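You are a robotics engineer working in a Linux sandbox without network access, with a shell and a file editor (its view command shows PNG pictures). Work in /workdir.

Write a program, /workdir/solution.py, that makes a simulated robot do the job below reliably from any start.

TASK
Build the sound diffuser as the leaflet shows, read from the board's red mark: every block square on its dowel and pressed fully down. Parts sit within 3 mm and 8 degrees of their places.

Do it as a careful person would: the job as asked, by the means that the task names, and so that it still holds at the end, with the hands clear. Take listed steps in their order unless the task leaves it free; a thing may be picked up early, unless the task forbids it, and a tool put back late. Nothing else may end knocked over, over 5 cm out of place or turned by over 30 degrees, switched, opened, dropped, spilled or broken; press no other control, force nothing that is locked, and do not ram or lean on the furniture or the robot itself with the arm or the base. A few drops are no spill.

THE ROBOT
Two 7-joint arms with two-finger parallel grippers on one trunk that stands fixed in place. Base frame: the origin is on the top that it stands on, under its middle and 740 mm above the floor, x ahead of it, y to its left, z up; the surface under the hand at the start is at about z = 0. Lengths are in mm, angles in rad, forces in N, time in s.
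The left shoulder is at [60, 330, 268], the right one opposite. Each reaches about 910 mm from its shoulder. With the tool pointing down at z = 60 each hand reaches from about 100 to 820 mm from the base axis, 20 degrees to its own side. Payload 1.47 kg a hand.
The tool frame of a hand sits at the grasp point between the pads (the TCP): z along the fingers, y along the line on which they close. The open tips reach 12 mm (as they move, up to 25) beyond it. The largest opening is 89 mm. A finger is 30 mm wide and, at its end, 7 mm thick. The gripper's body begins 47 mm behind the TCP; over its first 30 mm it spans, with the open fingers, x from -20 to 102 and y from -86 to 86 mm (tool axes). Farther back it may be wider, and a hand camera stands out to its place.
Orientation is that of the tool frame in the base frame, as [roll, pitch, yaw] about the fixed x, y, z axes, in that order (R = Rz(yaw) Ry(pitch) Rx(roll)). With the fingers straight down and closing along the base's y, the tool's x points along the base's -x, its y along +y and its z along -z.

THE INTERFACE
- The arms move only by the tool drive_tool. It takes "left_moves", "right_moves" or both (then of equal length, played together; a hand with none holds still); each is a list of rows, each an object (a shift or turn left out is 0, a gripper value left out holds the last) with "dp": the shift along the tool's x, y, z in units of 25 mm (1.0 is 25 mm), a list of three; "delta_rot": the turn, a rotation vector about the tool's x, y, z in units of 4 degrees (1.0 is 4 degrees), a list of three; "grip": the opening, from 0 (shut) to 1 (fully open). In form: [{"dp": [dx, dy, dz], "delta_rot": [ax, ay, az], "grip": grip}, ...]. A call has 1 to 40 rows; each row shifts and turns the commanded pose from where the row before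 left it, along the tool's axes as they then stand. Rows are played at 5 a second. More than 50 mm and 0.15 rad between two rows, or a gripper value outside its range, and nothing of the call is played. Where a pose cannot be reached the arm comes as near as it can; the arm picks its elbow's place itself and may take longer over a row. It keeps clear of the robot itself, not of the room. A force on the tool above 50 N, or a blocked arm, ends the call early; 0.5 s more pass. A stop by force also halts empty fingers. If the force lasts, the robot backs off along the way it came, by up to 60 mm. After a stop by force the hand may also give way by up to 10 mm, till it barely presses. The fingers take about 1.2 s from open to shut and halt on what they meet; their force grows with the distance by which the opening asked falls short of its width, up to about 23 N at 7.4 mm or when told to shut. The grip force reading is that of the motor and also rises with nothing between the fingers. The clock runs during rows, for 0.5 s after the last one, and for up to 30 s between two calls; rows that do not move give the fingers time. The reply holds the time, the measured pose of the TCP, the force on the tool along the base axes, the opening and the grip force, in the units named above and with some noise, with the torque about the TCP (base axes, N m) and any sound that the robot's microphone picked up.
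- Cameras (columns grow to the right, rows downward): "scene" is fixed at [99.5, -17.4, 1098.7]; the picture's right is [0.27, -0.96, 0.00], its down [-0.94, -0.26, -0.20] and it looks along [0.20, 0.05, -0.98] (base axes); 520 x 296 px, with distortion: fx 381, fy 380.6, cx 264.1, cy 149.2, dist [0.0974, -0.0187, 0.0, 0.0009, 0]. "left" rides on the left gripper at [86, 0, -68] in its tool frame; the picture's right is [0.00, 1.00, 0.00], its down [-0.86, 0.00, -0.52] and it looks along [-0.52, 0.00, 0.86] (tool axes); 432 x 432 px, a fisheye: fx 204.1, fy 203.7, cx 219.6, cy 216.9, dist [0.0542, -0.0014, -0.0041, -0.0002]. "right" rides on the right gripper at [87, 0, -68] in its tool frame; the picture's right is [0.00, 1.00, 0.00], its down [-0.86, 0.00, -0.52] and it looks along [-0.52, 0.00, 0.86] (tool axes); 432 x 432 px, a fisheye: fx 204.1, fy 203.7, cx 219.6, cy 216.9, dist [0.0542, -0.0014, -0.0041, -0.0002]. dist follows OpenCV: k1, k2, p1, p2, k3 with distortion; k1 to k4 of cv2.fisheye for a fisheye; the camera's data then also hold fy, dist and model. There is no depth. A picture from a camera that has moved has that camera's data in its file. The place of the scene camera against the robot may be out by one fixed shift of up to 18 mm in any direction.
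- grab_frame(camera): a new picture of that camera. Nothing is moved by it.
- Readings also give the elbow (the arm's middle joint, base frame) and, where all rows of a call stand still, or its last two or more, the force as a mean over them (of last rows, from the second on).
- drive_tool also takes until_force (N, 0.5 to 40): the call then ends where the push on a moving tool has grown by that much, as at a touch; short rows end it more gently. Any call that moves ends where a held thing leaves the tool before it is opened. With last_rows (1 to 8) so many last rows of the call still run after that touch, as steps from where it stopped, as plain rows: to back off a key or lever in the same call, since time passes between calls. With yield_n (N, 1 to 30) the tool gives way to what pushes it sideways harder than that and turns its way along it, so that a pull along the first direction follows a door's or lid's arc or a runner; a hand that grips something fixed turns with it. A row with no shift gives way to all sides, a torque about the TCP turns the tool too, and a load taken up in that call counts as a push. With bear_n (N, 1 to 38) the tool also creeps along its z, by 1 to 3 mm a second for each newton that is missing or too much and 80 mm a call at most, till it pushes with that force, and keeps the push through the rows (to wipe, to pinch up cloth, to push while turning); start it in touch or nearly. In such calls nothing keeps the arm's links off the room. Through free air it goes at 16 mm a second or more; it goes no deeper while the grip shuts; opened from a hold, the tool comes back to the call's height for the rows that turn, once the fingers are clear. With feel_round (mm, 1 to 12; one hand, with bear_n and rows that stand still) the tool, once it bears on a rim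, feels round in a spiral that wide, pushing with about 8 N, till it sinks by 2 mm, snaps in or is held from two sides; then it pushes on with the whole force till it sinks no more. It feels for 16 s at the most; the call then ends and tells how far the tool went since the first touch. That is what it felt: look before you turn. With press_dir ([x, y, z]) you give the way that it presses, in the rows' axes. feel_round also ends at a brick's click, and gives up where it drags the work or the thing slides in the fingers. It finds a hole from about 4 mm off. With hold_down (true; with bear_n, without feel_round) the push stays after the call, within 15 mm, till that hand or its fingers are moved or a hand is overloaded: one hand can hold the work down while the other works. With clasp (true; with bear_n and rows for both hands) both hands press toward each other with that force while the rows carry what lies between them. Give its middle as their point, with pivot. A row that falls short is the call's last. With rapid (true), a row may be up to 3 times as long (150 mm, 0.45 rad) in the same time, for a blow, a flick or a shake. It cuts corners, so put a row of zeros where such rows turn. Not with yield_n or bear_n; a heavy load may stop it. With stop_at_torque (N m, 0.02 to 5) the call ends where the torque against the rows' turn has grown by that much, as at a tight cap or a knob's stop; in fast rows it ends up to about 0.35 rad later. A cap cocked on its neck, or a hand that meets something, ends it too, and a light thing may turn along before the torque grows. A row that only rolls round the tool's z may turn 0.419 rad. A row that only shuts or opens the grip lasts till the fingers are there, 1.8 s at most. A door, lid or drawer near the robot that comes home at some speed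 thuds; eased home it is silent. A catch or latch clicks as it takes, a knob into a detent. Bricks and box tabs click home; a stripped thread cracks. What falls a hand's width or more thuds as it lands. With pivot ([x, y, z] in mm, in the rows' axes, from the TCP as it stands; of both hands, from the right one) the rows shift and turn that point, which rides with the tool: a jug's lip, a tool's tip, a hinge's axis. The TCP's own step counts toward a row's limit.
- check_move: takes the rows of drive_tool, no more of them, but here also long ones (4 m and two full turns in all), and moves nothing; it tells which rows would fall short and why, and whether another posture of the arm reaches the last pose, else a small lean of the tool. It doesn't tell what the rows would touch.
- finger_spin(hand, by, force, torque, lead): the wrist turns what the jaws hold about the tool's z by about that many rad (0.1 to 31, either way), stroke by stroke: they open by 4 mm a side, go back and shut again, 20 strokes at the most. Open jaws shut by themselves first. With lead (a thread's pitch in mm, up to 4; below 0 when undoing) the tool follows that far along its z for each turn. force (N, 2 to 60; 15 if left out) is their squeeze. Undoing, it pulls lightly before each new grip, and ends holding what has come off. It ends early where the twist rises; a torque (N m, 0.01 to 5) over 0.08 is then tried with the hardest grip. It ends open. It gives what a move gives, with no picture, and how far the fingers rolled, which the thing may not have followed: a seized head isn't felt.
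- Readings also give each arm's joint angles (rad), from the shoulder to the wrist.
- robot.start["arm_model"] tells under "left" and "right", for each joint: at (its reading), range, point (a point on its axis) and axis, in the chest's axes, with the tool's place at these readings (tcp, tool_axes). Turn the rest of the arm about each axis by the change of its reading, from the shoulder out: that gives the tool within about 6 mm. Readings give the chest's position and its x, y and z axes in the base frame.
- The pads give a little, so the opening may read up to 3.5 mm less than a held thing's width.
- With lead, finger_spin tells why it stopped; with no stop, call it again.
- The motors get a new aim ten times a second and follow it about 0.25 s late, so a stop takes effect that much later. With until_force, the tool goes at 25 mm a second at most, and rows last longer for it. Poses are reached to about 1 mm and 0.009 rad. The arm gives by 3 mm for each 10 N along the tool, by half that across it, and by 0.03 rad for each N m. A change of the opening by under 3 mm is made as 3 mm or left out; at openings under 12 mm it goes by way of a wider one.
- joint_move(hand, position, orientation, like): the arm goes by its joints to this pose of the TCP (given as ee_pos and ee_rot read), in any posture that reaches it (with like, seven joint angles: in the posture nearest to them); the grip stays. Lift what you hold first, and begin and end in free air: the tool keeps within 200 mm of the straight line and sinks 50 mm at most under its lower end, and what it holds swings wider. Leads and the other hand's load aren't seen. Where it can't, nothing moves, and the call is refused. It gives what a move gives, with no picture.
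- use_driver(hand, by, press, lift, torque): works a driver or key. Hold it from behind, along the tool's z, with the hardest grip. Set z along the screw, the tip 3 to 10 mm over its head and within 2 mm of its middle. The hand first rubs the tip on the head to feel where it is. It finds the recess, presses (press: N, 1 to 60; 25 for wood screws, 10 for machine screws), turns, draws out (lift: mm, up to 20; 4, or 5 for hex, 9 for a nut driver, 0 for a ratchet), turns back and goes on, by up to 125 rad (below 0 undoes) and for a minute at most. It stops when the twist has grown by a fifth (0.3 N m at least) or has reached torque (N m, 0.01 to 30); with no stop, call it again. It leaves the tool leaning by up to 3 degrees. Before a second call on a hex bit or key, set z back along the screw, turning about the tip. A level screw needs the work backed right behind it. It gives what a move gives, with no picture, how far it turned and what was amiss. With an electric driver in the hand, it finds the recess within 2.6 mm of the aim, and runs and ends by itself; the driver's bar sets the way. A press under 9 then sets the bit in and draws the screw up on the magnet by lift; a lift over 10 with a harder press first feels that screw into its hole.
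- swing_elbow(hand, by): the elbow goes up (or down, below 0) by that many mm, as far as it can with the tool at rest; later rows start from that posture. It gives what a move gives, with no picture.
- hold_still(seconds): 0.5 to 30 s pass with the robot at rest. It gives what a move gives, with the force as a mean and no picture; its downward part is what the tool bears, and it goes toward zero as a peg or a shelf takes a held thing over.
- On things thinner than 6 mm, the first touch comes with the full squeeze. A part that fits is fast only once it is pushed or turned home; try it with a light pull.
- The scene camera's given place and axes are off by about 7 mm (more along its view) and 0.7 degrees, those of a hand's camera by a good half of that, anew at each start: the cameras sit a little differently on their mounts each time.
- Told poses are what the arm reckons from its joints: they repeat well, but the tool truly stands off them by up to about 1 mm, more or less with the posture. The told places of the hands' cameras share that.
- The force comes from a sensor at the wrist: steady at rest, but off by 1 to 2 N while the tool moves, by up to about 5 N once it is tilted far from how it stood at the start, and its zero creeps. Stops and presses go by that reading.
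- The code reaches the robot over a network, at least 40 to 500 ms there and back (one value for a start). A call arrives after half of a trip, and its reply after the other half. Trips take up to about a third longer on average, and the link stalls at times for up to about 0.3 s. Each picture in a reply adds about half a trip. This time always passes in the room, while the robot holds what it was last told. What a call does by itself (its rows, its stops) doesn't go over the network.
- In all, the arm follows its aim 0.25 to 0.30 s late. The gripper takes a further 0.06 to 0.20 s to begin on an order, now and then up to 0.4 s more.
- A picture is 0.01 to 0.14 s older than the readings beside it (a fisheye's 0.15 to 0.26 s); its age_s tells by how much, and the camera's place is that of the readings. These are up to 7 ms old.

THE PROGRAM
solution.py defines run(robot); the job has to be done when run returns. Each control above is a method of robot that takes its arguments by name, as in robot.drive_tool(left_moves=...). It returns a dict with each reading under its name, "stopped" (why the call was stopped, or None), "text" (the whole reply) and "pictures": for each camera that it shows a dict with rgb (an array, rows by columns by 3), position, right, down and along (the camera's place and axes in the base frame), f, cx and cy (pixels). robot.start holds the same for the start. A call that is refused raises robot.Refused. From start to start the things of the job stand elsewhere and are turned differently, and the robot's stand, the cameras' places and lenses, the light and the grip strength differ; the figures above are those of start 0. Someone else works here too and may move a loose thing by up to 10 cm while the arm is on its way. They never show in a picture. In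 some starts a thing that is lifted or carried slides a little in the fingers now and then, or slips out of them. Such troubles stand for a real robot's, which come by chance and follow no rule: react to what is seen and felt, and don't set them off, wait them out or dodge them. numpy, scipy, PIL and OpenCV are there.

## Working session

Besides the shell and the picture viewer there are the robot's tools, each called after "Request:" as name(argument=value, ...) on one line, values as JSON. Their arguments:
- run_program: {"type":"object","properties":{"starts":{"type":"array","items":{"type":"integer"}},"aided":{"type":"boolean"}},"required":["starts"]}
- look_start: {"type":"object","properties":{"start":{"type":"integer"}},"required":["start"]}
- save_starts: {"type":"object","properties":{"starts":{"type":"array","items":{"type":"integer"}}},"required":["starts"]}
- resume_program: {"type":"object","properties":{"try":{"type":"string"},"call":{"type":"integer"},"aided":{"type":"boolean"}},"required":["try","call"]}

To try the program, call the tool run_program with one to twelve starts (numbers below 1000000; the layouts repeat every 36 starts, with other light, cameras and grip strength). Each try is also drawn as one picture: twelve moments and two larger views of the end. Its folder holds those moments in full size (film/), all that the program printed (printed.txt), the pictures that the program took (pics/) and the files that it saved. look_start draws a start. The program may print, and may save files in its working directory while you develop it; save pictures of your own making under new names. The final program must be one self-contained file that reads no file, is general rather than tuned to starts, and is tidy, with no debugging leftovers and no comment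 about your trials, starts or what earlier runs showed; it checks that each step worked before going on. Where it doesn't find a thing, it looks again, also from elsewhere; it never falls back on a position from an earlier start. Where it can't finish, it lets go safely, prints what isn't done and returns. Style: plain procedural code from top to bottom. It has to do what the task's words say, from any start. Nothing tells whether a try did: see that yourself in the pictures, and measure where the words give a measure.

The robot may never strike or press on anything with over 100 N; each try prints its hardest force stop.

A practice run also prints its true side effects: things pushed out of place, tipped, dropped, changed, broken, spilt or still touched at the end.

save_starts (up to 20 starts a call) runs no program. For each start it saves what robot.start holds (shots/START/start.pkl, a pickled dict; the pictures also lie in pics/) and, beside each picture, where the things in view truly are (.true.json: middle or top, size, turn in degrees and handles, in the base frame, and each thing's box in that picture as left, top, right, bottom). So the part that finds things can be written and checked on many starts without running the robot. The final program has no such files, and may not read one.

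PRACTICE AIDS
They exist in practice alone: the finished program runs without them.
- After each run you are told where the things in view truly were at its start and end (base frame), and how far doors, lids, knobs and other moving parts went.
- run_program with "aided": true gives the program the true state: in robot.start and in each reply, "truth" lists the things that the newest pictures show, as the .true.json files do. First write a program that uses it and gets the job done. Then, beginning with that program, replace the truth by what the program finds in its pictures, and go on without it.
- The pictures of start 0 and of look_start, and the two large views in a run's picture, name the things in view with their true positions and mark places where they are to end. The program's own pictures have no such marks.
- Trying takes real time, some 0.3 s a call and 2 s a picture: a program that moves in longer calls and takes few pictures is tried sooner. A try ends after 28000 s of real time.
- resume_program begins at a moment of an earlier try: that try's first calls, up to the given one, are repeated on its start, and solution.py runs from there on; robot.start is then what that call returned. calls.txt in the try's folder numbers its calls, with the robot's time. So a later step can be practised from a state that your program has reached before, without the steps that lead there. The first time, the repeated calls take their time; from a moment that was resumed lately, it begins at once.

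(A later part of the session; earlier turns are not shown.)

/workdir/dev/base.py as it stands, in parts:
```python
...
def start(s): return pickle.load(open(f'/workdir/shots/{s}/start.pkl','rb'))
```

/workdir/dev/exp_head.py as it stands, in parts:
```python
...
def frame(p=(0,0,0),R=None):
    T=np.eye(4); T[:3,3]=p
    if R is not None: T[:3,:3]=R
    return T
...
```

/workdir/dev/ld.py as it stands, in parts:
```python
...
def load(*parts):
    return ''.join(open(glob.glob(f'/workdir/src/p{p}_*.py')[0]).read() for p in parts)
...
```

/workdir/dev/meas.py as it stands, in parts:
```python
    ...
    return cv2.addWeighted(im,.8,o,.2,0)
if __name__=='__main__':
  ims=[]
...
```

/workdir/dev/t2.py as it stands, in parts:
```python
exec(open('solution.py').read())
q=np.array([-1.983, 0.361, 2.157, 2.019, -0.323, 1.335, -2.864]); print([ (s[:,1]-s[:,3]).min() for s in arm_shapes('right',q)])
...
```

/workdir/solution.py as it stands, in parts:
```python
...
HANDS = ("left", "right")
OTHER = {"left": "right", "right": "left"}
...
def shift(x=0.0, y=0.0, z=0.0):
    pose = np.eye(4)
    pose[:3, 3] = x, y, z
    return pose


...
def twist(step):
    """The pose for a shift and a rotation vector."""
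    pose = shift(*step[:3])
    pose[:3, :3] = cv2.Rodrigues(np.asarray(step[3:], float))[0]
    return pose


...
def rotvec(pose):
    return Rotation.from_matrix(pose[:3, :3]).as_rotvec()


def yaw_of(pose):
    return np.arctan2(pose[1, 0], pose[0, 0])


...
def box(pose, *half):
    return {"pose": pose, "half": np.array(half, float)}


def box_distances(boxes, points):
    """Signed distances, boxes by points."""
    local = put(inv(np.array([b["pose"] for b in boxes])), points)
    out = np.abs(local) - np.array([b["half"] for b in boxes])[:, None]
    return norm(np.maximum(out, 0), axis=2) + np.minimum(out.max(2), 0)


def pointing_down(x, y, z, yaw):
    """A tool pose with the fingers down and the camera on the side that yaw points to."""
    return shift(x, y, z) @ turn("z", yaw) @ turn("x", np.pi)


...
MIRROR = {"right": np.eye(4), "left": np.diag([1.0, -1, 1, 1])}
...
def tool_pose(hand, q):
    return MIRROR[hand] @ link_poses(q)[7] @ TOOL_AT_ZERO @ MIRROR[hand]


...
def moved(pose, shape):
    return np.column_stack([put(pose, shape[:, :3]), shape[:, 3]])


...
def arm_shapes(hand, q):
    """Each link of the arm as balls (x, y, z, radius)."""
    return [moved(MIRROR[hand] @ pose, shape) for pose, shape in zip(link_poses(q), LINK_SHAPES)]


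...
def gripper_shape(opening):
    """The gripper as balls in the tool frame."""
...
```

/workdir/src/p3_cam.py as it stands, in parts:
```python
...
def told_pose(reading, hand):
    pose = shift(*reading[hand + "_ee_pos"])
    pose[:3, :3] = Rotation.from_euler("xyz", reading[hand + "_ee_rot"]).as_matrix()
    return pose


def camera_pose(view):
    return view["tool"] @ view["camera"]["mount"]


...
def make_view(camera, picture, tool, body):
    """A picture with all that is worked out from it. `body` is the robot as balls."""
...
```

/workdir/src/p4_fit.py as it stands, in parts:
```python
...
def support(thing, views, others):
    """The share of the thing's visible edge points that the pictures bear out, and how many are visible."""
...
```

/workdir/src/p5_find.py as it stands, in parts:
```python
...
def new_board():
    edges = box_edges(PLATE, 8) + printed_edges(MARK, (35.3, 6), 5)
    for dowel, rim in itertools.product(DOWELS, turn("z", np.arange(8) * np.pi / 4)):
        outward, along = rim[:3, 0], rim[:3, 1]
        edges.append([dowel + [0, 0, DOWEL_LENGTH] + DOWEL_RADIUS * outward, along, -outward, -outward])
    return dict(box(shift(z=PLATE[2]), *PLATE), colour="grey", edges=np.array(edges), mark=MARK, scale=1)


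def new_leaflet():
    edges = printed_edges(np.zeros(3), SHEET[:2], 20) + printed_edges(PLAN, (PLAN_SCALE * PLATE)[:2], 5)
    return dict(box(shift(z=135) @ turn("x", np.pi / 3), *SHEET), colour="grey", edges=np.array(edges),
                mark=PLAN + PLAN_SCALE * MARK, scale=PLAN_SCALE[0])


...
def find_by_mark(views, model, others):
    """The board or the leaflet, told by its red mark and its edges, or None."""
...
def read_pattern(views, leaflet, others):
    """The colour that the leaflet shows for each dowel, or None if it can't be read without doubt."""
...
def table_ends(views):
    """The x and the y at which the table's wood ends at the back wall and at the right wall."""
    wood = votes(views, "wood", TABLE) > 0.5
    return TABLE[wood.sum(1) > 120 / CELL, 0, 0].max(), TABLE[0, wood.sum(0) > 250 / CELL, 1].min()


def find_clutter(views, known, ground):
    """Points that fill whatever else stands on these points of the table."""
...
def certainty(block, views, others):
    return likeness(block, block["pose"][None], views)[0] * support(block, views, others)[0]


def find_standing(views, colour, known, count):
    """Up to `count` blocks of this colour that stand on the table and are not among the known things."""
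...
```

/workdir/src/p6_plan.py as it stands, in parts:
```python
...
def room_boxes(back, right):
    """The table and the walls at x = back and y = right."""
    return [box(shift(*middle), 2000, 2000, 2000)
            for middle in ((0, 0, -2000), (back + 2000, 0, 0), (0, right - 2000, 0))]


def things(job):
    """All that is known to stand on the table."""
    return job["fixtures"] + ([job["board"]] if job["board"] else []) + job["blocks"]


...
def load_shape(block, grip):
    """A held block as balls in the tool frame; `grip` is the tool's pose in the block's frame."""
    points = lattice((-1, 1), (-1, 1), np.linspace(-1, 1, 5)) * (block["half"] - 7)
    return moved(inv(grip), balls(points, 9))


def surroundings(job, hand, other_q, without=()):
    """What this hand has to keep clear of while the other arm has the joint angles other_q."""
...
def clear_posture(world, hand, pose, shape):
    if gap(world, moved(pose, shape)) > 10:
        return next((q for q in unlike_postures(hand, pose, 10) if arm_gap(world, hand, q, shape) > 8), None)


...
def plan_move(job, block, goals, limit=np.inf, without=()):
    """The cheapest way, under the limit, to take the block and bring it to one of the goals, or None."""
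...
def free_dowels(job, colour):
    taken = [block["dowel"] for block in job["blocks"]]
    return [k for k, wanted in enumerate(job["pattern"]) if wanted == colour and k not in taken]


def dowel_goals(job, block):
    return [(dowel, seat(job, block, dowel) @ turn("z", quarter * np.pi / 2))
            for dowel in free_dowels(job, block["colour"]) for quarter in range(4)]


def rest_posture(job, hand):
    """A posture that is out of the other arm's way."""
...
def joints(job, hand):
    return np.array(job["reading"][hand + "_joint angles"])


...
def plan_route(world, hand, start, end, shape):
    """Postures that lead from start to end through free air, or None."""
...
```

View /workdir/v/a.png

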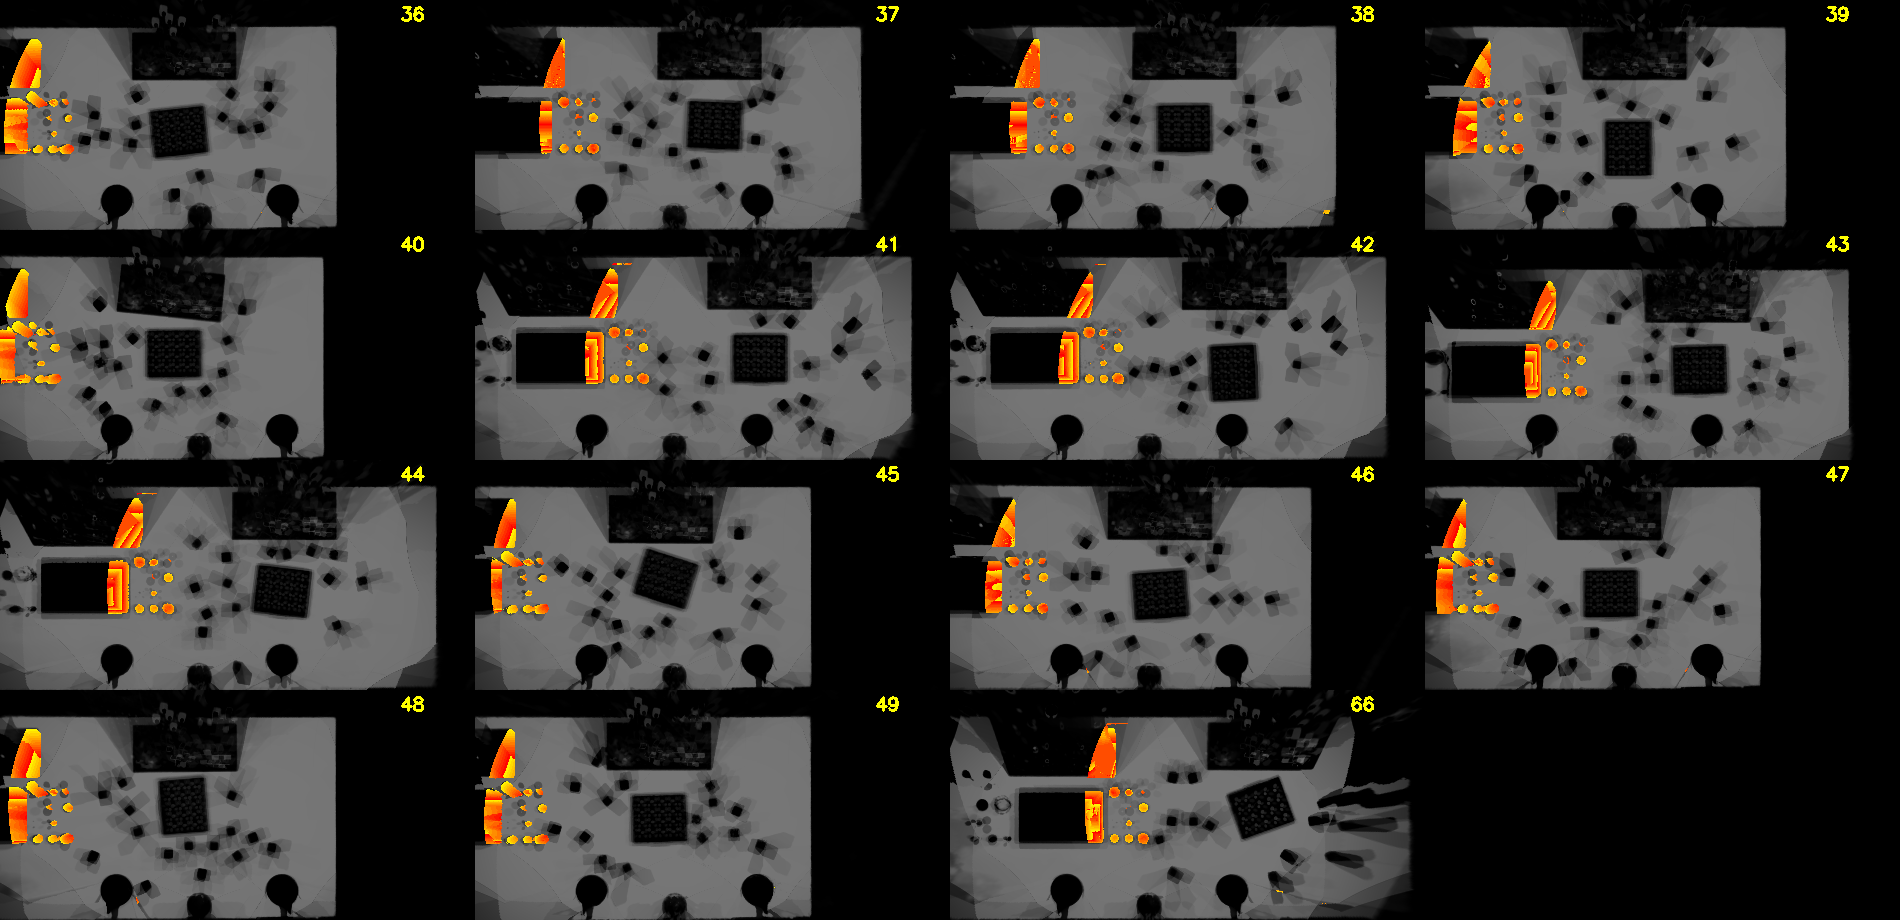

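View /workdir/start0/pics/000_scene.png

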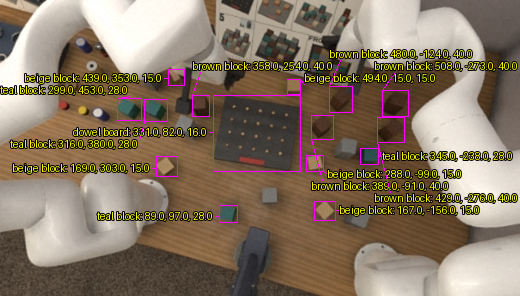

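```bash
cd /workdir && cat > src/p7_act.py <<'E'
# ---------------------------------------------------------------- moving and looking
# A step that doesn't work raises a RuntimeError; the main loop then frees the hand and looks afresh.

def require(condition, trouble):
    if not condition:
        raise RuntimeError(trouble)


def hand_pose(job, hand):
    return told_pose(job["reading"], hand)


def set_opening(job, hand, opening):
    job["reading"] = job["robot"].drive_tool(**{hand + "_moves": [{"grip": opening / 88.7}]})


def rows_between(start, end, step):
    way, spin = end[:3, 3] - start[:3, 3], rotvec(inv(start) @ end)
    count = int(max(norm(way) / step, norm(spin) / 0.05)) + 1
    axes = [(start @ twist([0, 0, 0, *spin * k / count]))[:3, :3] for k in range(count)]
    return [{"dp": (way @ a / count / 25).tolist(), "delta_rot": (spin / count / np.radians(4)).tolist()}
            for a in axes]


def move(job, hand, goals, **options):
    """Moves the tool in straight lines through the goal poses. Tells whether nothing stopped it."""
    lag = inv(hand_pose(job, hand)) @ job["aim"][hand]
    aims = [job["aim"][hand]] + [goal @ lag for goal in goals]
    rows = [row for a, b in zip(aims, aims[1:]) for row in rows_between(a, b, 10 if options else 20)]
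    job["reading"] = job["robot"].drive_tool(**{hand + "_moves": rows}, **options)
    job["aim"][hand] = hand_pose(job, hand) if job["reading"]["stopped"] else aims[-1]
    #: dbg("move", hand, goals[-1][:3, 3], "err", hand_pose(job, hand)[:3, 3] - goals[-1][:3, 3], np.degrees(rotvec(hand_pose(job, hand) @ inv(goals[-1]))), "F", job["reading"][hand + "_contact_force"], job["reading"][hand + "_wrist_torque"], job["reading"]["stopped"])
    return not job["reading"]["stopped"]


def hand_shape(job, hand):
    """The gripper and its load as balls in the tool frame."""
    shape = gripper_shape(job["reading"][hand + "_opening"])
    if job["held"] and hand == job["busy"]:
        return np.vstack([shape, load_shape(job["held"], job["grip"])])
    return shape


def rise(job, hand):
    """Lifts the hand straight up till it and its load are over everything on the table."""
    shape = moved(hand_pose(job, hand), hand_shape(job, hand))
    way = CARRY_HEIGHT - (shape[:, 2] - shape[:, 3]).min()
    return way < 3 or move(job, hand, [shift(z=z) @ hand_pose(job, hand) for z in (min(8, way / 2), way)])


def travel(job, hand, q):
    """Brings the arm to these joint angles through free air."""
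    if np.abs(q - joints(job, hand)).max() < 0.05:
        return
    world = surroundings(job, hand, joints(job, OTHER[hand]), [job["held"]])
    route = plan_route(world, hand, joints(job, hand), q, hand_shape(job, hand))
    require(route, f"there is no free way for the {hand} arm")
    for via in route:
        pose = tool_pose(hand, via)
        angles = Rotation.from_matrix(pose[:3, :3]).as_euler("xyz")
        job["reading"] = job["robot"].joint_move(hand=hand, position=pose[:3, 3].tolist(),
                                                 orientation=angles.tolist(), like=via.tolist())
        job["aim"][hand] = hand_pose(job, hand) if job["reading"]["stopped"] else pose
        #: dbg("travel", hand, pose[:3, 3], via, "dq", np.abs(joints(job, hand) - via).max(), job["reading"]["stopped"])
        require(not job["reading"]["stopped"], f"the {hand} arm stopped on its way: {job['reading']['stopped']}")


def take_turn(job, hand):
    """Moves the other arm out of this hand's way."""
    travel(job, OTHER[hand], job["rest"][OTHER[hand]])
    job["busy"] = hand


def look(job, hand):
    """A new picture from this hand's camera, taken once the arm has settled."""
    job["reading"] = job["robot"].hold_still(seconds=0.5)
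    picture = job["robot"].grab_frame(camera=hand)["pictures"][hand]
    body = [link for h in HANDS for link in arm_shapes(h, joints(job, h))]
    body += [moved(hand_pose(job, h), gripper_shape(job["reading"][h + "_opening"])) for h in HANDS]
    return make_view(job["cameras"][hand], picture, hand_pose(job, hand), np.vstack(body))


def look_from(job, hand, pose):
    """A list with the picture from this pose of the tool; it is empty if the arm has no room there."""
    world = surroundings(job, hand, job["rest"][OTHER[hand]])
    q = clear_posture(world, hand, pose, hand_shape(job, hand))
    if q is None:
        return []
    take_turn(job, hand)
    travel(job, hand, q)
    return [look(job, hand)]


E
cat > src/p8_stock.py <<'E'
# ---------------------------------------------------------------- taking stock

STATIONS = [(320, -340, -135), (440, -330, -60), (440, -170, 60), (260, -110, 150), (380, -280, 150)]
SURE = 0.14  # the certainty from which a block counts as seen


def placed(job):
    return [block for block in job["blocks"] if block["dowel"] is not None]


def assembly(job):
    """The board and the blocks on it as one thing."""
    board, edges = job["board"], [job["board"]["edges"]]
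    for block in placed(job):
        edges.append(block["edges"].copy())
        edges[-1][:, 0] += DOWELS[block["dowel"]] + [0, 0, block["half"][2]]
    return dict(board, edges=np.vstack(edges))


def put_board(job, pose):
    """Notes a new pose of the board, which takes its blocks along."""
    change = pose @ inv(job["board"]["pose"])
    for thing in [job["board"]] + placed(job):
        thing["pose"] = change @ thing["pose"]


def fit_board(job, views, reaches):
    for reach in reaches:
        whole = assembly(job)
        fit([whole], views, job["blocks"], ON_TABLE, [reach])
        put_board(job, whole["pose"])
    return support(assembly(job), views, job["blocks"])[0]


def look_round(job):
    """Pictures of the whole table from both hands."""
    views = []
    for hand in (job["busy"], OTHER[job["busy"]]):
        for x, y, yaw in STATIONS[::1 if joints(job, hand)[6] > 0 else -1]:
            views += look_from(job, hand, MIRROR[hand] @ pointing_down(x, y, 320, np.radians(yaw)) @ MIRROR[hand])
    back, right = table_ends(views)
    job["room"] = room_boxes(back - 5, right + 5)
    job["rest"] = {hand: rest_posture(job, hand) for hand in HANDS}
    if right < -700:
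        for x, y, yaw in ((420, right + 340, -80), (250, right + 300, -150)):
            views += look_from(job, "right", pointing_down(x, y, 320, np.radians(yaw)))
    return views


def take_stock(job):
    views = look_round(job)
    cameras = list(job["cameras"].values())
    job["blocks"] = placed(job)
    if not job["board"] or fit_board(job, views, (3, 2)) < 0.5:
        board = find_by_mark(views, new_board(), [])
        require(board, "the board isn't to be seen")
        job["board"] = job["board"] or board
        put_board(job, board["pose"])
    if not job["pattern"]:
        known = [job["board"]] + find_standing(views, "teal", [job["board"]], 5)
        fit(known, views, known, ON_TABLE, (8, 8, 5, 3, 2), cameras)
    leaflet = find_by_mark(views, new_leaflet(), placed(job))
    require(leaflet, "the leaflet isn't to be seen")
    job["fixtures"] = TRUNK + [box(leaflet["pose"] @ shift(z=-90), 212, 152, 90)]
    for colour in HEIGHTS:
        count = 5 - sum(block["colour"] == colour for block in job["blocks"])
        job["blocks"] += [b for b in find_standing(views, colour, things(job), count) if b["certainty"] > SURE]
    if not job["pattern"]:
        known = [job["board"]] + job["blocks"]
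        fit(known, views, known, ON_TABLE, (3, 2, 1.5, 1.5), cameras)
        job["pattern"] = read_pattern(views, leaflet, known)
        require(job["pattern"], "the leaflet can't be read")
    ground = TABLE.reshape(-1, 3)
    ground = ground[(ground[:, 0] > 0) & (norm(ground - job["board"]["pose"][:3, 3], axis=1) < 700)]
    job["clutter"] = KDTree(find_clutter(views, things(job), ground[box_distances(job["room"][1:], ground).min(0) > 15]))
    #: dbg_stock(job, views)


E
cat > src/p9_main.py <<'E'
# ---------------------------------------------------------------- handling a block

TOUCH, PRESS = 4, 10  # forces, in N
NUDGES = [(0, 0), (0, 0), (1, 0), (-1, 0), (0, 1), (0, -1), (1, 1), (-1, -1), (1, -1), (-1, 1), (2, 0), (-2, 0)]


def holds_block(job, hand):
    return abs(job["reading"][hand + "_opening"] - WIDTH + 1) < 3


def pick_up(job, plan):
    hand, block = plan["hand"], plan["block"]
    take_turn(job, hand)
    if abs(job["reading"][hand + "_opening"] - OPENING) > 2:
        set_opening(job, hand, OPENING)
    travel(job, hand, plan["pick"]["empty"])
    for height in (GRIP_DEPTH + 10, 0):
        views = [look(job, hand)]
        #: before = block["pose"].copy()
        fit([block], views, things(job), ON_TABLE, (4, 3, 2, 1.5))
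        #: dbg("refit", block["colour"], block["pose"][:2, 3], "d", block["pose"][:2, 3] - before[:2, 3], np.degrees(yaw_of(inv(before) @ block["pose"])), "cert", certainty(block, views, things(job)), support(block, views, things(job)), "true", dbg_true(block, hand_pose(job, hand)))
        #: dbg_others(job, views[0])
        require(certainty(block, views, things(job)) > SURE, f"the {block['colour']} block isn't where it was")
        require(move(job, hand, [shift(z=height) @ block["pose"] @ plan["grip"]], until_force=TOUCH),
                "the hand met something on its way down")
    set_opening(job, hand, 0)
    #: dbg("closed", job["reading"][hand + "_opening"], job["reading"][hand + "_contact_force"])
    require(holds_block(job, hand), f"the fingers missed the {block['colour']} block")
    x, _, z = (inv(block["pose"] @ plan["grip"]) @ hand_pose(job, hand))[:3, 3]
    job.update(held=block, grip=plan["grip"] @ shift(x, 0, z))
    require(rise(job, hand) and holds_block(job, hand), f"the {block['colour']} block didn't come up")


def measure_grip(job, view):
    """Finds how the held block sits in the fingers."""
    block = dict(job["held"], pose=inv(job["grip"]))
    views = [dict(view, tool=np.eye(4), open=np.ones_like(view["open"]))]
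    fit([block], views, [], np.array([3, 1, 0.5, 0.003, 0.03, 0.01]), (4, 3, 2, 1.5))
    #: dbg("grip", "d", block["pose"][:3, 3] - inv(job["grip"])[:3, 3], np.degrees(rotvec(block["pose"] @ job["grip"])), "cert", certainty(block, views, []), support(block, views, []))
    job["grip"] = inv(block["pose"])
    job["held"]["pose"] = view["tool"] @ block["pose"]


def way_in(job, dowel):
    """Shifts from a block's seat that lead down past its neighbours' upper edges with a little room."""
    away = {DOWEL_LENGTH: np.zeros(2)}
    for block in placed(job):
        step, height = (DOWELS[dowel] - DOWELS[block["dowel"]])[:2] / 38, HEIGHTS[block["colour"]]
        if norm(step) < 1.5:
            away[height] = away.get(height, 0) + step / norm(step) ** 2
    return [shift(*0.7 * np.clip(away[height], -1, 1), height + over)
            for height in sorted(away, reverse=True) for over in (5, -3)] + [shift(z=-6)]


def set_on_dowel(job, hand, place):
    block, board = job["held"], job["board"]
    goal = inv(board["pose"]) @ place["goal"]
    way = way_in(job, place["dowel"])
    travel(job, hand, place["loaded"])
    height = np.inf
    for attempt, nudge in enumerate(NUDGES):
        if attempt < 2:
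            view = look(job, hand)
            measure_grip(job, view)
            #: before = board["pose"].copy()
            share = fit_board(job, [view], (4, 3, 2, 1.5))
            #: dbg("board d", board["pose"][:2, 3] - before[:2, 3], np.degrees(yaw_of(inv(before) @ board["pose"])), share, "true block", dbg_true(block, view["tool"]), "board", dbg_true(board, view["tool"]))
            require(share > 0.4, "the board isn't where it was")
        steps = [shift(z=3) @ way[0]] if attempt == 0 else [step for step in way if step[2, 3] < height + 9]
        poses = [board["pose"] @ step @ goal @ job["grip"] @ shift(*nudge) for step in steps]
        free = move(job, hand, poses, until_force=TOUCH)
        require(holds_block(job, hand), f"the {block['colour']} block slipped from the fingers")
        height = (inv(board["pose"] @ goal) @ hand_pose(job, hand) @ inv(job["grip"]))[2, 3]
        #: dbg("INSERT" if attempt else "approach", block["colour"], place["dowel"], attempt, "height", height, [s[2, 3] - 5 for s in way[:-1:2]])
        if height < 4:
            break
    require(height < 4, f"the {block['colour']} block doesn't go onto its dowel")
    move(job, hand, [shift(z=-10) @ hand_pose(job, hand)], until_force=PRESS)
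    #: dbg("pressed", (inv(board["pose"] @ goal) @ hand_pose(job, hand) @ inv(job["grip"]))[:3, 3])
    set_opening(job, hand, OPENING)
    block.update(dowel=place["dowel"], pose=board["pose"] @ goal)
    job["held"] = None
    require(rise(job, hand), "the hand didn't come free")
    views = [look(job, hand)]
    fit_board(job, views, (3, 2, 1.5))
    seen = dict(block)
    others = [b for b in job["blocks"] if b is not block]
    fit([seen], views, others, ON_TABLE, (3, 2, 1.5))
    #: dbg("SEATED", block["colour"], seen["pose"][:3, 3] - block["pose"][:3, 3], np.degrees(yaw_of(inv(block["pose"]) @ seen["pose"])), certainty(seen, views, others), support(seen, views, others), "true", dbg_true(block, np.eye(4)))


def choose_move(job):
    colour = next(colour for colour in HEIGHTS if free_dowels(job, colour))
    best = None
    for block in job["blocks"]:
        if block["colour"] == colour and block["dowel"] is None:
            best = plan_move(job, block, dowel_goals(job, block), best["cost"] if best else np.inf) or best
    require(best, f"no {colour} block can be taken")
    #: dbg("PLAN", colour, best["block"]["pose"][:3, 3], best["name"], best["cost"], best["place"]["dowel"])
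    return best


def run(robot):
    job = {"robot": robot, "reading": robot.start, "busy": "right", "held": None, "grip": None,
           "aim": {hand: told_pose(robot.start, hand) for hand in HANDS},
           "cameras": {hand: {"mount": MOUNT, "zoom": 1.0} for hand in HANDS},
           "room": room_boxes(690, -495), "fixtures": TRUNK, "clutter": KDTree(np.zeros((0, 3))),
           "board": None, "blocks": [], "pattern": None}
    job["rest"] = {hand: rest_posture(job, hand) for hand in HANDS}
    #: DEV["job"] = job
    for _ in range(4):
        try:
            if job["held"] and holds_block(job, job["busy"]):
                break
            job["held"] = None
            set_opening(job, job["busy"], OPENING)
            rise(job, job["busy"])
            take_stock(job)
            while len(placed(job)) < len(DOWELS):
                plan = choose_move(job)
                pick_up(job, plan)
                set_on_dowel(job, plan["hand"], plan["place"])
            break
        except (RuntimeError, robot.Refused) as trouble:
            print("Setback:", trouble)
    print("placed", len(placed(job)))
E
cat > dev/tail.py <<'E'


# ======================= development only
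import pickle, time, builtins, types, traceback
np.set_printoptions(precision=2, suppress=True, linewidth=250)
DEV = {"truth": [], "n": 0, "pics": 0, "out": None, "clock": 0}
def fmt(a):
    if isinstance(a, (float, np.floating)): return "%.2f" % a
    if isinstance(a, (tuple, list)): return "(" + " ".join(fmt(x) for x in a) + ")"
    if isinstance(a, np.ndarray) and a.ndim == 1: return "[" + " ".join("%.2f" % x for x in a) + "]"
    return str(a)
def dbg(*a):
    DEV["out"].write("%d p%d %.0fs " % (DEV["n"], DEV["pics"], DEV["clock"]) + " ".join(fmt(x) for x in a) + "\n"); DEV["out"].flush()
def print(*a):
    dbg("PRINT", *a); builtins.print(("[%d] " % DEV["n"] + " ".join(str(x) for x in a))[:130])
def dbg_true(thing, frame):
    name = "dowel board" if "mark" in thing else thing["colour"] + " block"
    T = [t for t in DEV["truth"] if t["name"] == name]
    if not T: return None
    t = min(T, key=lambda t: norm(t["centre"] - thing["pose"][:3, 3]))
    d = thing["pose"][:3, 3] - t["centre"]
    return d @ frame[:3, :3] if norm(d) < 25 else None
def dbg_stock(job, views):
    dbg("STOCK", len(views), "board", job["board"]["pose"][:2, 3], np.degrees(yaw_of(job["board"]["pose"])), "placed", len(placed(job)), "blocks", len(job["blocks"]), "clutter", job["clutter"].n)
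    dbg("   ", [(b["colour"], int(b["pose"][0, 3]), int(b["pose"][1, 3]), b.get("certainty")) for b in job["blocks"] if b["dowel"] is None])
    for h in HANDS:
        c = job["cameras"][h]; dbg("    cam", h, (inv(MOUNT) @ c["mount"])[:3, 3], np.degrees(rotvec(inv(MOUNT) @ c["mount"])), c["zoom"] * 100)
def dbg_others(job, view):
    out = []
    for b in job["blocks"]:
        if b["dowel"] is None:
            s, n = support(b, [view], things(job))
            if n > 20: out.append("%s%d:%d/%d" % (b["colour"][:2], norm(b["pose"][:3, 3] - camera_pose(view)[:3, 3]), 100 * s, n))
    dbg("others", *out)
def recorder(robot):
    f = open("calls.pkl", "wb")
    def keep(name, kw, r):
        r2 = r
        if isinstance(r, dict):
            r2 = dict(r, pictures={c: dict(p, rgb=cv2.imencode(".png", p["rgb"])[1]) for c, p in (r.get("pictures") or {}).items()})
        pickle.dump((name, kw, r2), f); f.flush()
    def wrap_call(name):
        def call(**kw):
            DEV["n"] += 1
            try: r = getattr(robot, name)(**kw)
            except robot.Refused as e:
                keep(name, kw, str(e)); dbg("REFUSED", name, e); raise
            keep(name, kw, r); DEV["clock"] = r.get("clock", DEV["clock"])
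            if name == "grab_frame": DEV["truth"] = r.get("truth") or []; DEV["pics"] += 1
            extra = [l for l in r["text"].split("\n") if l and not l.startswith(("left", "right", "chest", "clock"))]
            if extra and name != "grab_frame" and name != "hold_still": dbg("  text:", " | ".join(extra)[:300])
            return r
        return call
    keep("start", {}, robot.start)
    return types.SimpleNamespace(start=robot.start, Refused=robot.Refused, **{n: wrap_call(n) for n in ("drive_tool", "joint_move", "grab_frame", "hold_still", "check_move", "swing_elbow")})
real_run = run
def run(robot):
    DEV["out"] = open("dbg.txt", "w"); t0 = time.time()
    try: real_run(recorder(robot))
    except Exception: dbg(traceback.format_exc()); raise
    builtins.print("clock %.0f real %.0f" % (DEV["clock"], time.time() - t0))
E
cat > dev/build.py <<'E'
import glob,re,sys
def text(dev):
    s=''.join(open(f).read() for f in sorted(glob.glob('/workdir/src/p?_*.py')))
    if dev: return re.sub(r'(?m)^(\s*)#: ',r'\1',s)+open('/workdir/dev/tail.py').read()
    return re.sub(r'(?m)^ *#: .*\n','',s)
if __name__=='__main__':
    s=text(sys.argv[1]=='dev'); compile(s,'solution.py','exec'); open('/workdir/solution.py','w').write(s); print(len(s.split('\n')),'lines')
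E
python3 dev/build.py dev; python3 - <<'E'
import pickle,glob
l=pickle.load(open(glob.glob('/workdir/runs/009_*/log.pkl')[0],'rb'))
print(l[0][3][:3]); print(l[0][2]['text'])
E
```

```text
1113 lines
[{'name': 'dowel board', 'centre': [344.0, 61.0, 16.0], 'size': [220.0, 190.0, 32.0], 'yaw': -88.0, 'tilt': 0, 'foot_top_z': [0.0, 32.0]}, {'name': 'beige block', 'centre': [493.0, 293.0, 15.0], 'size': [37.0, 37.0, 30.0], 'yaw': -125.0, 'tilt': 0, 'foot_top_z': [0.0, 30.0]}, {'name': 'beige block', 'centre': [148.0, -121.0, 15.0], 'size': [37.0, 37.0, 30.0], 'yaw': -121.0, 'tilt': 0, 'foot_top_z': [0.0, 30.0]}]
clock: 1.5
left_ee_pos: [379.5, 280.6, 319.9]
left_ee_rot: [-3.14, 0.0, -2.618]
left_contact_force: [-0.2, -0.2, 0.1]
left_wrist_torque: [0.03, -0.03, -0.01]
left_opening: 88.7
left_finger_force: 0.0
left_joint angles: [0.176, -0.532, -0.019, 2.271, -0.007, 1.403, -2.457]
left_elbow: [-42.0, 349.1, 546.9]
right_ee_pos: [366.3, -138.5, 310.0]
right_ee_rot: [-3.142, -0.002, 3.142]
right_contact_force: [-0.1, 0.1, 0.0]
right_wrist_torque: [-0.01, -0.02, 0.0]
right_opening: 88.7
right_finger_force: 0.1
right_joint angles: [1.096, -0.449, -0.435, 2.192, -0.187, 1.365, -2.403]
right_elbow: [41.0, -414.9, 553.1]
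chest position: [-0.1, 0.0, 267.9]
chest axes: [[1.0, 0.0001, 0.0], [-0.0001, 1.0, 0.0], [0.0, 0.0, 1.0]]
```

```bash
cd /workdir && wc src/*.py dev/tail.py
```

```text
   80   329  2373 src/p1_geom.py
   94   651  4443 src/p2_arm.py
  108   678  5121 src/p3_cam.py
  128   902  6788 src/p4_fit.py
  132   828  6652 src/p5_find.py
  212  1331  9996 src/p6_plan.py
   93   512  4402 src/p7_act.py
   78   395  3382 src/p8_stock.py
  126   756  6828 src/p9_main.py
   61   409  3406 dev/tail.py
 1112  6791 53391 total
```

Request:
run_program(starts=[36,37,38,39], aided=true)

```text
start 36: the program ran to its end; ended at 9 s after 5 calls; force stops 0; side effects: none; picture: runs/010_start36/film.png
truly, at the start (base frame, mm): dowel board middle [331.0, 82.0, 16.0], turned -84.0 degrees; beige block middle [439.0, 353.0, 15.0], turned 44.0 degrees; beige block middle [494.0, 15.0, 15.0], turned 16.0 degrees; beige block middle [169.0, 303.0, 15.0], turned -36.0 degrees; beige block middle [288.0, -99.0, 15.0], turned -153.0 degrees; beige block middle [167.0, -156.0, 15.0], turned 56.0 degrees; teal block middle [89.0, 97.0, 28.0], turned 2.0 degrees; teal block middle [345.0, -238.0, 28.0], turned -167.0 degrees; teal block middle [299.0, 453.0, 28.0], turned 77.0 degrees; teal block middle [316.0, 380.0, 28.0], turned 79.0 degrees; teal block middle [469.0, 250.0, 28.0], turned -61.0 degrees; brown block middle [508.0, -273.0, 40.0], turned -7.0 degrees; brown block middle [389.0, -91.0, 40.0], turned 141.0 degrees; brown block middle [358.0, 254.0, 40.0], turned 16.0 degrees; brown block middle [429.0, -276.0, 40.0], turned 54.0 degrees; brown block middle [480.0, -124.0, 40.0], turned -123.0 degrees
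truly, at the end (base frame, mm): dowel board middle [331.0, 82.0, 16.0], turned -84.0 degrees; beige block middle [439.0, 353.0, 15.0], turned 44.0 degrees; beige block middle [494.0, 15.0, 15.0], turned 16.0 degrees; beige block middle [169.0, 303.0, 15.0], turned -36.0 degrees; beige block middle [288.0, -99.0, 15.0], turned -153.0 degrees; beige block middle [167.0, -156.0, 15.0], turned 56.0 degrees; teal block middle [89.0, 97.0, 28.0], turned 2.0 degrees; teal block middle [345.0, -238.0, 28.0], turned -167.0 degrees; teal block middle [299.0, 453.0, 28.0], turned 77.0 degrees; teal block middle [316.0, 380.0, 28.0], turned 79.0 degrees; teal block middle [469.0, 250.0, 28.0], turned -61.0 degrees; brown block middle [508.0, -273.0, 40.0], turned -7.0 degrees; brown block middle [389.0, -91.0, 40.0], turned 141.0 degrees; brown block middle [358.0, 254.0, 40.0], turned 16.0 degrees; brown block middle [429.0, -276.0, 40.0], turned 54.0 degrees; brown block middle [480.0, -124.0, 40.0], turned -123.0 degrees
[2] Setback: there is no free way for the right arm
[3] Setback: there is no free way for the right arm
[4] Setback: there is no free way for the right arm
[5] Setback: there is no free way for the right arm
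[5] placed 0
clock 9 real 6

start 37: the program ran to its end; ended at 487 s after 258 calls; force stops 0; side effects: df teal3 is still touched; picture: runs/010_start37/film.png
truly, at the start (base frame, mm): dowel board middle [356.0, -159.0, 16.0], turned -92.0 degrees; beige block middle [466.0, 113.0, 15.0], turned 40.0 degrees; beige block middle [473.0, -444.0, 15.0], turned 14.0 degrees; beige block middle [372.0, 11.0, 15.0], turned 101.0 degrees; beige block middle [179.0, -178.0, 15.0], turned 150.0 degrees; beige block middle [211.0, -265.0, 15.0], turned 38.0 degrees; teal block middle [338.0, 229.0, 28.0], turned 85.0 degrees; teal block middle [298.0, -325.0, 28.0], turned -95.0 degrees; teal block middle [202.0, -84.0, 28.0], turned 106.0 degrees; teal block middle [287.0, 149.0, 28.0], turned 171.0 degrees; teal block middle [251.0, 5.0, 28.0], turned 89.0 degrees; brown block middle [109.0, -184.0, 40.0], turned -51.0 degrees; brown block middle [466.0, 4.0, 40.0], turned 157.0 degrees; brown block middle [556.0, -414.0, 40.0], turned -22.0 degrees; brown block middle [183.0, -445.0, 40.0], turned -169.0 degrees; brown block middle [250.0, -436.0, 40.0], turned 118.0 degrees
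truly, at the end (base frame, mm): dowel board middle [355.0, -160.0, 16.0], turned -93.0 degrees; beige block middle [419.0, -126.0, 37.0], turned -3.0 degrees; beige block middle [301.0, -196.0, 37.0], turned 179.0 degrees; beige block middle [375.0, -237.0, 37.0], turned 87.0 degrees; beige block middle [345.0, -84.0, 37.0], turned 88.0 degrees; beige block middle [379.0, -161.0, 37.0], turned 0.0 degrees; teal block middle [338.0, 229.0, 28.0], turned 85.0 degrees; teal block middle [341.0, -160.0, 49.0], turned -93.0 degrees; teal block middle [305.0, -120.0, 49.0], turned 87.0 degrees; teal block middle [413.0, -201.0, 60.0], turned 88.0 degrees; teal block middle [382.0, -86.0, 49.0], turned 88.0 degrees; brown block middle [109.0, -184.0, 40.0], turned -51.0 degrees; brown block middle [466.0, 4.0, 40.0], turned 157.0 degrees; brown block middle [556.0, -414.0, 40.0], turned -22.0 degrees; brown block middle [183.0, -445.0, 40.0], turned -169.0 degrees; brown block middle [250.0, -436.0, 40.0], turned 118.0 degrees
[258] Setback: the teal block doesn't go onto its dowel
[258] placed 8
clock 487 real 378

start 38: the program ran to its end; ended at 10 s after 5 calls; force stops 0; side effects: none; picture: runs/010_start38/film.png
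truly, at the start (base frame, mm): dowel board middle [343.0, -140.0, 16.0], turned -90.0 degrees; beige block middle [410.0, -300.0, 15.0], turned 13.0 degrees; beige block middle [484.0, -141.0, 15.0], turned 148.0 degrees; beige block middle [389.0, 253.0, 15.0], turned 101.0 degrees; beige block middle [196.0, -246.0, 15.0], turned 75.0 degrees; beige block middle [162.0, -103.0, 15.0], turned -154.0 degrees; teal block middle [393.0, 136.0, 28.0], turned -132.0 degrees; teal block middle [199.0, -449.0, 28.0], turned 118.0 degrees; teal block middle [194.0, -39.0, 28.0], turned 175.0 degrees; teal block middle [270.0, 54.0, 28.0], turned -116.0 degrees; teal block middle [275.0, 172.0, 28.0], turned 67.0 degrees; brown block middle [364.0, -409.0, 40.0], turned 167.0 degrees; brown block middle [161.0, 232.0, 40.0], turned 162.0 degrees; brown block middle [335.0, -317.0, 40.0], turned 141.0 degrees; brown block middle [119.0, -232.0, 40.0], turned -128.0 degrees; brown block middle [260.0, -425.0, 40.0], turned -5.0 degrees
truly, at the end (base frame, mm): dowel board middle [343.0, -140.0, 16.0], turned -90.0 degrees; beige block middle [410.0, -300.0, 15.0], turned 13.0 degrees; beige block middle [484.0, -141.0, 15.0], turned 148.0 degrees; beige block middle [389.0, 253.0, 15.0], turned 101.0 degrees; beige block middle [196.0, -246.0, 15.0], turned 75.0 degrees; beige block middle [162.0, -103.0, 15.0], turned -154.0 degrees; teal block middle [393.0, 136.0, 28.0], turned -132.0 degrees; teal block middle [199.0, -449.0, 28.0], turned 118.0 degrees; teal block middle [194.0, -39.0, 28.0], turned 175.0 degrees; teal block middle [270.0, 54.0, 28.0], turned -116.0 degrees; teal block middle [275.0, 172.0, 28.0], turned 67.0 degrees; brown block middle [364.0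, -409.0, 40.0], turned 167.0 degrees; brown block middle [161.0, 232.0, 40.0], turned 162.0 degrees; brown block middle [335.0, -317.0, 40.0], turned 141.0 degrees; brown block middle [119.0, -232.0, 40.0], turned -128.0 degrees; brown block middle [260.0, -425.0, 40.0], turned -5.0 degrees
[2] Setback: there is no free way for the right arm
[3] Setback: there is no free way for the right arm
[4] Setback: there is no free way for the right arm
[5] Setback: there is no free way for the right arm
[5] placed 0
clock 10 real 6

start 39: the program ran to its end; ended at 97 s after 61 calls; force stops 0; side effects: df beige2 is still touched; picture: runs/010_start39/film.png
truly, at the start (base frame, mm): dowel board middle [266.0, -14.0, 16.0], turned 0.0 degrees; beige block middle [569.0, 249.0, 15.0], turned 76.0 degrees; beige block middle [492.0, -163.0, 15.0], turned -156.0 degrees; beige block middle [446.0, 186.0, 15.0], turned -91.0 degrees; beige block middle [435.0, -240.0, 15.0], turned 94.0 degrees; beige block middle [247.0, -174.0, 15.0], turned -161.0 degrees; teal block middle [80.0, 236.0, 28.0], turned -89.0 degrees; teal block middle [382.0, -162.0, 28.0], turned 155.0 degrees; teal block middle [147.0, 144.0, 28.0], turned -40.0 degrees; teal block middle [302.0, 295.0, 28.0], turned 169.0 degrees; teal block middle [295.0, 167.0, 28.0], turned 114.0 degrees; brown block middle [608.0, -333.0, 40.0], turned 144.0 degrees; brown block middle [393.0, 301.0, 40.0], turned -90.0 degrees; brown block middle [473.0, -329.0, 40.0], turned 83.0 degrees; brown block middle [288.0, -425.0, 40.0], turned -60.0 degrees; brown block middle [253.0, -266.0, 40.0], turned -169.0 degrees
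truly, at the end (base frame, mm): dowel board middle [266.0, -13.0, 16.0], turned 0.0 degrees; beige block middle [569.0, 249.0, 15.0], turned 76.0 degrees; beige block middle [492.0, -163.0, 15.0], turned -156.0 degrees; beige block middle [189.0, -28.0, 46.0], turned -180.0 degrees; beige block middle [435.0, -240.0, 15.0], turned 94.0 degrees; beige block middle [247.0, -174.0, 15.0], turned -161.0 degrees; teal block middle [80.0, 236.0, 28.0], turned -89.0 degrees; teal block middle [382.0, -162.0, 28.0], turned 155.0 degrees; teal block middle [147.0, 144.0, 28.0], turned -40.0 degrees; teal block middle [302.0, 295.0, 28.0], turned 169.0 degrees; teal block middle [295.0, 167.0, 28.0], turned 114.0 degrees; brown block middle [608.0, -333.0, 40.0], turned 144.0 degrees; brown block middle [393.0, 301.0, 40.0], turned -90.0 degrees; brown block middle [473.0, -329.0, 40.0], turned 83.0 degrees; brown block middle [288.0, -425.0, 40.0], turned -60.0 degrees; brown block middle [253.0, -266.0, 40.0], turned -169.0 degrees
[61] Setback: the beige block doesn't go onto its dowel
[61] placed 0
clock 97 real 83
```

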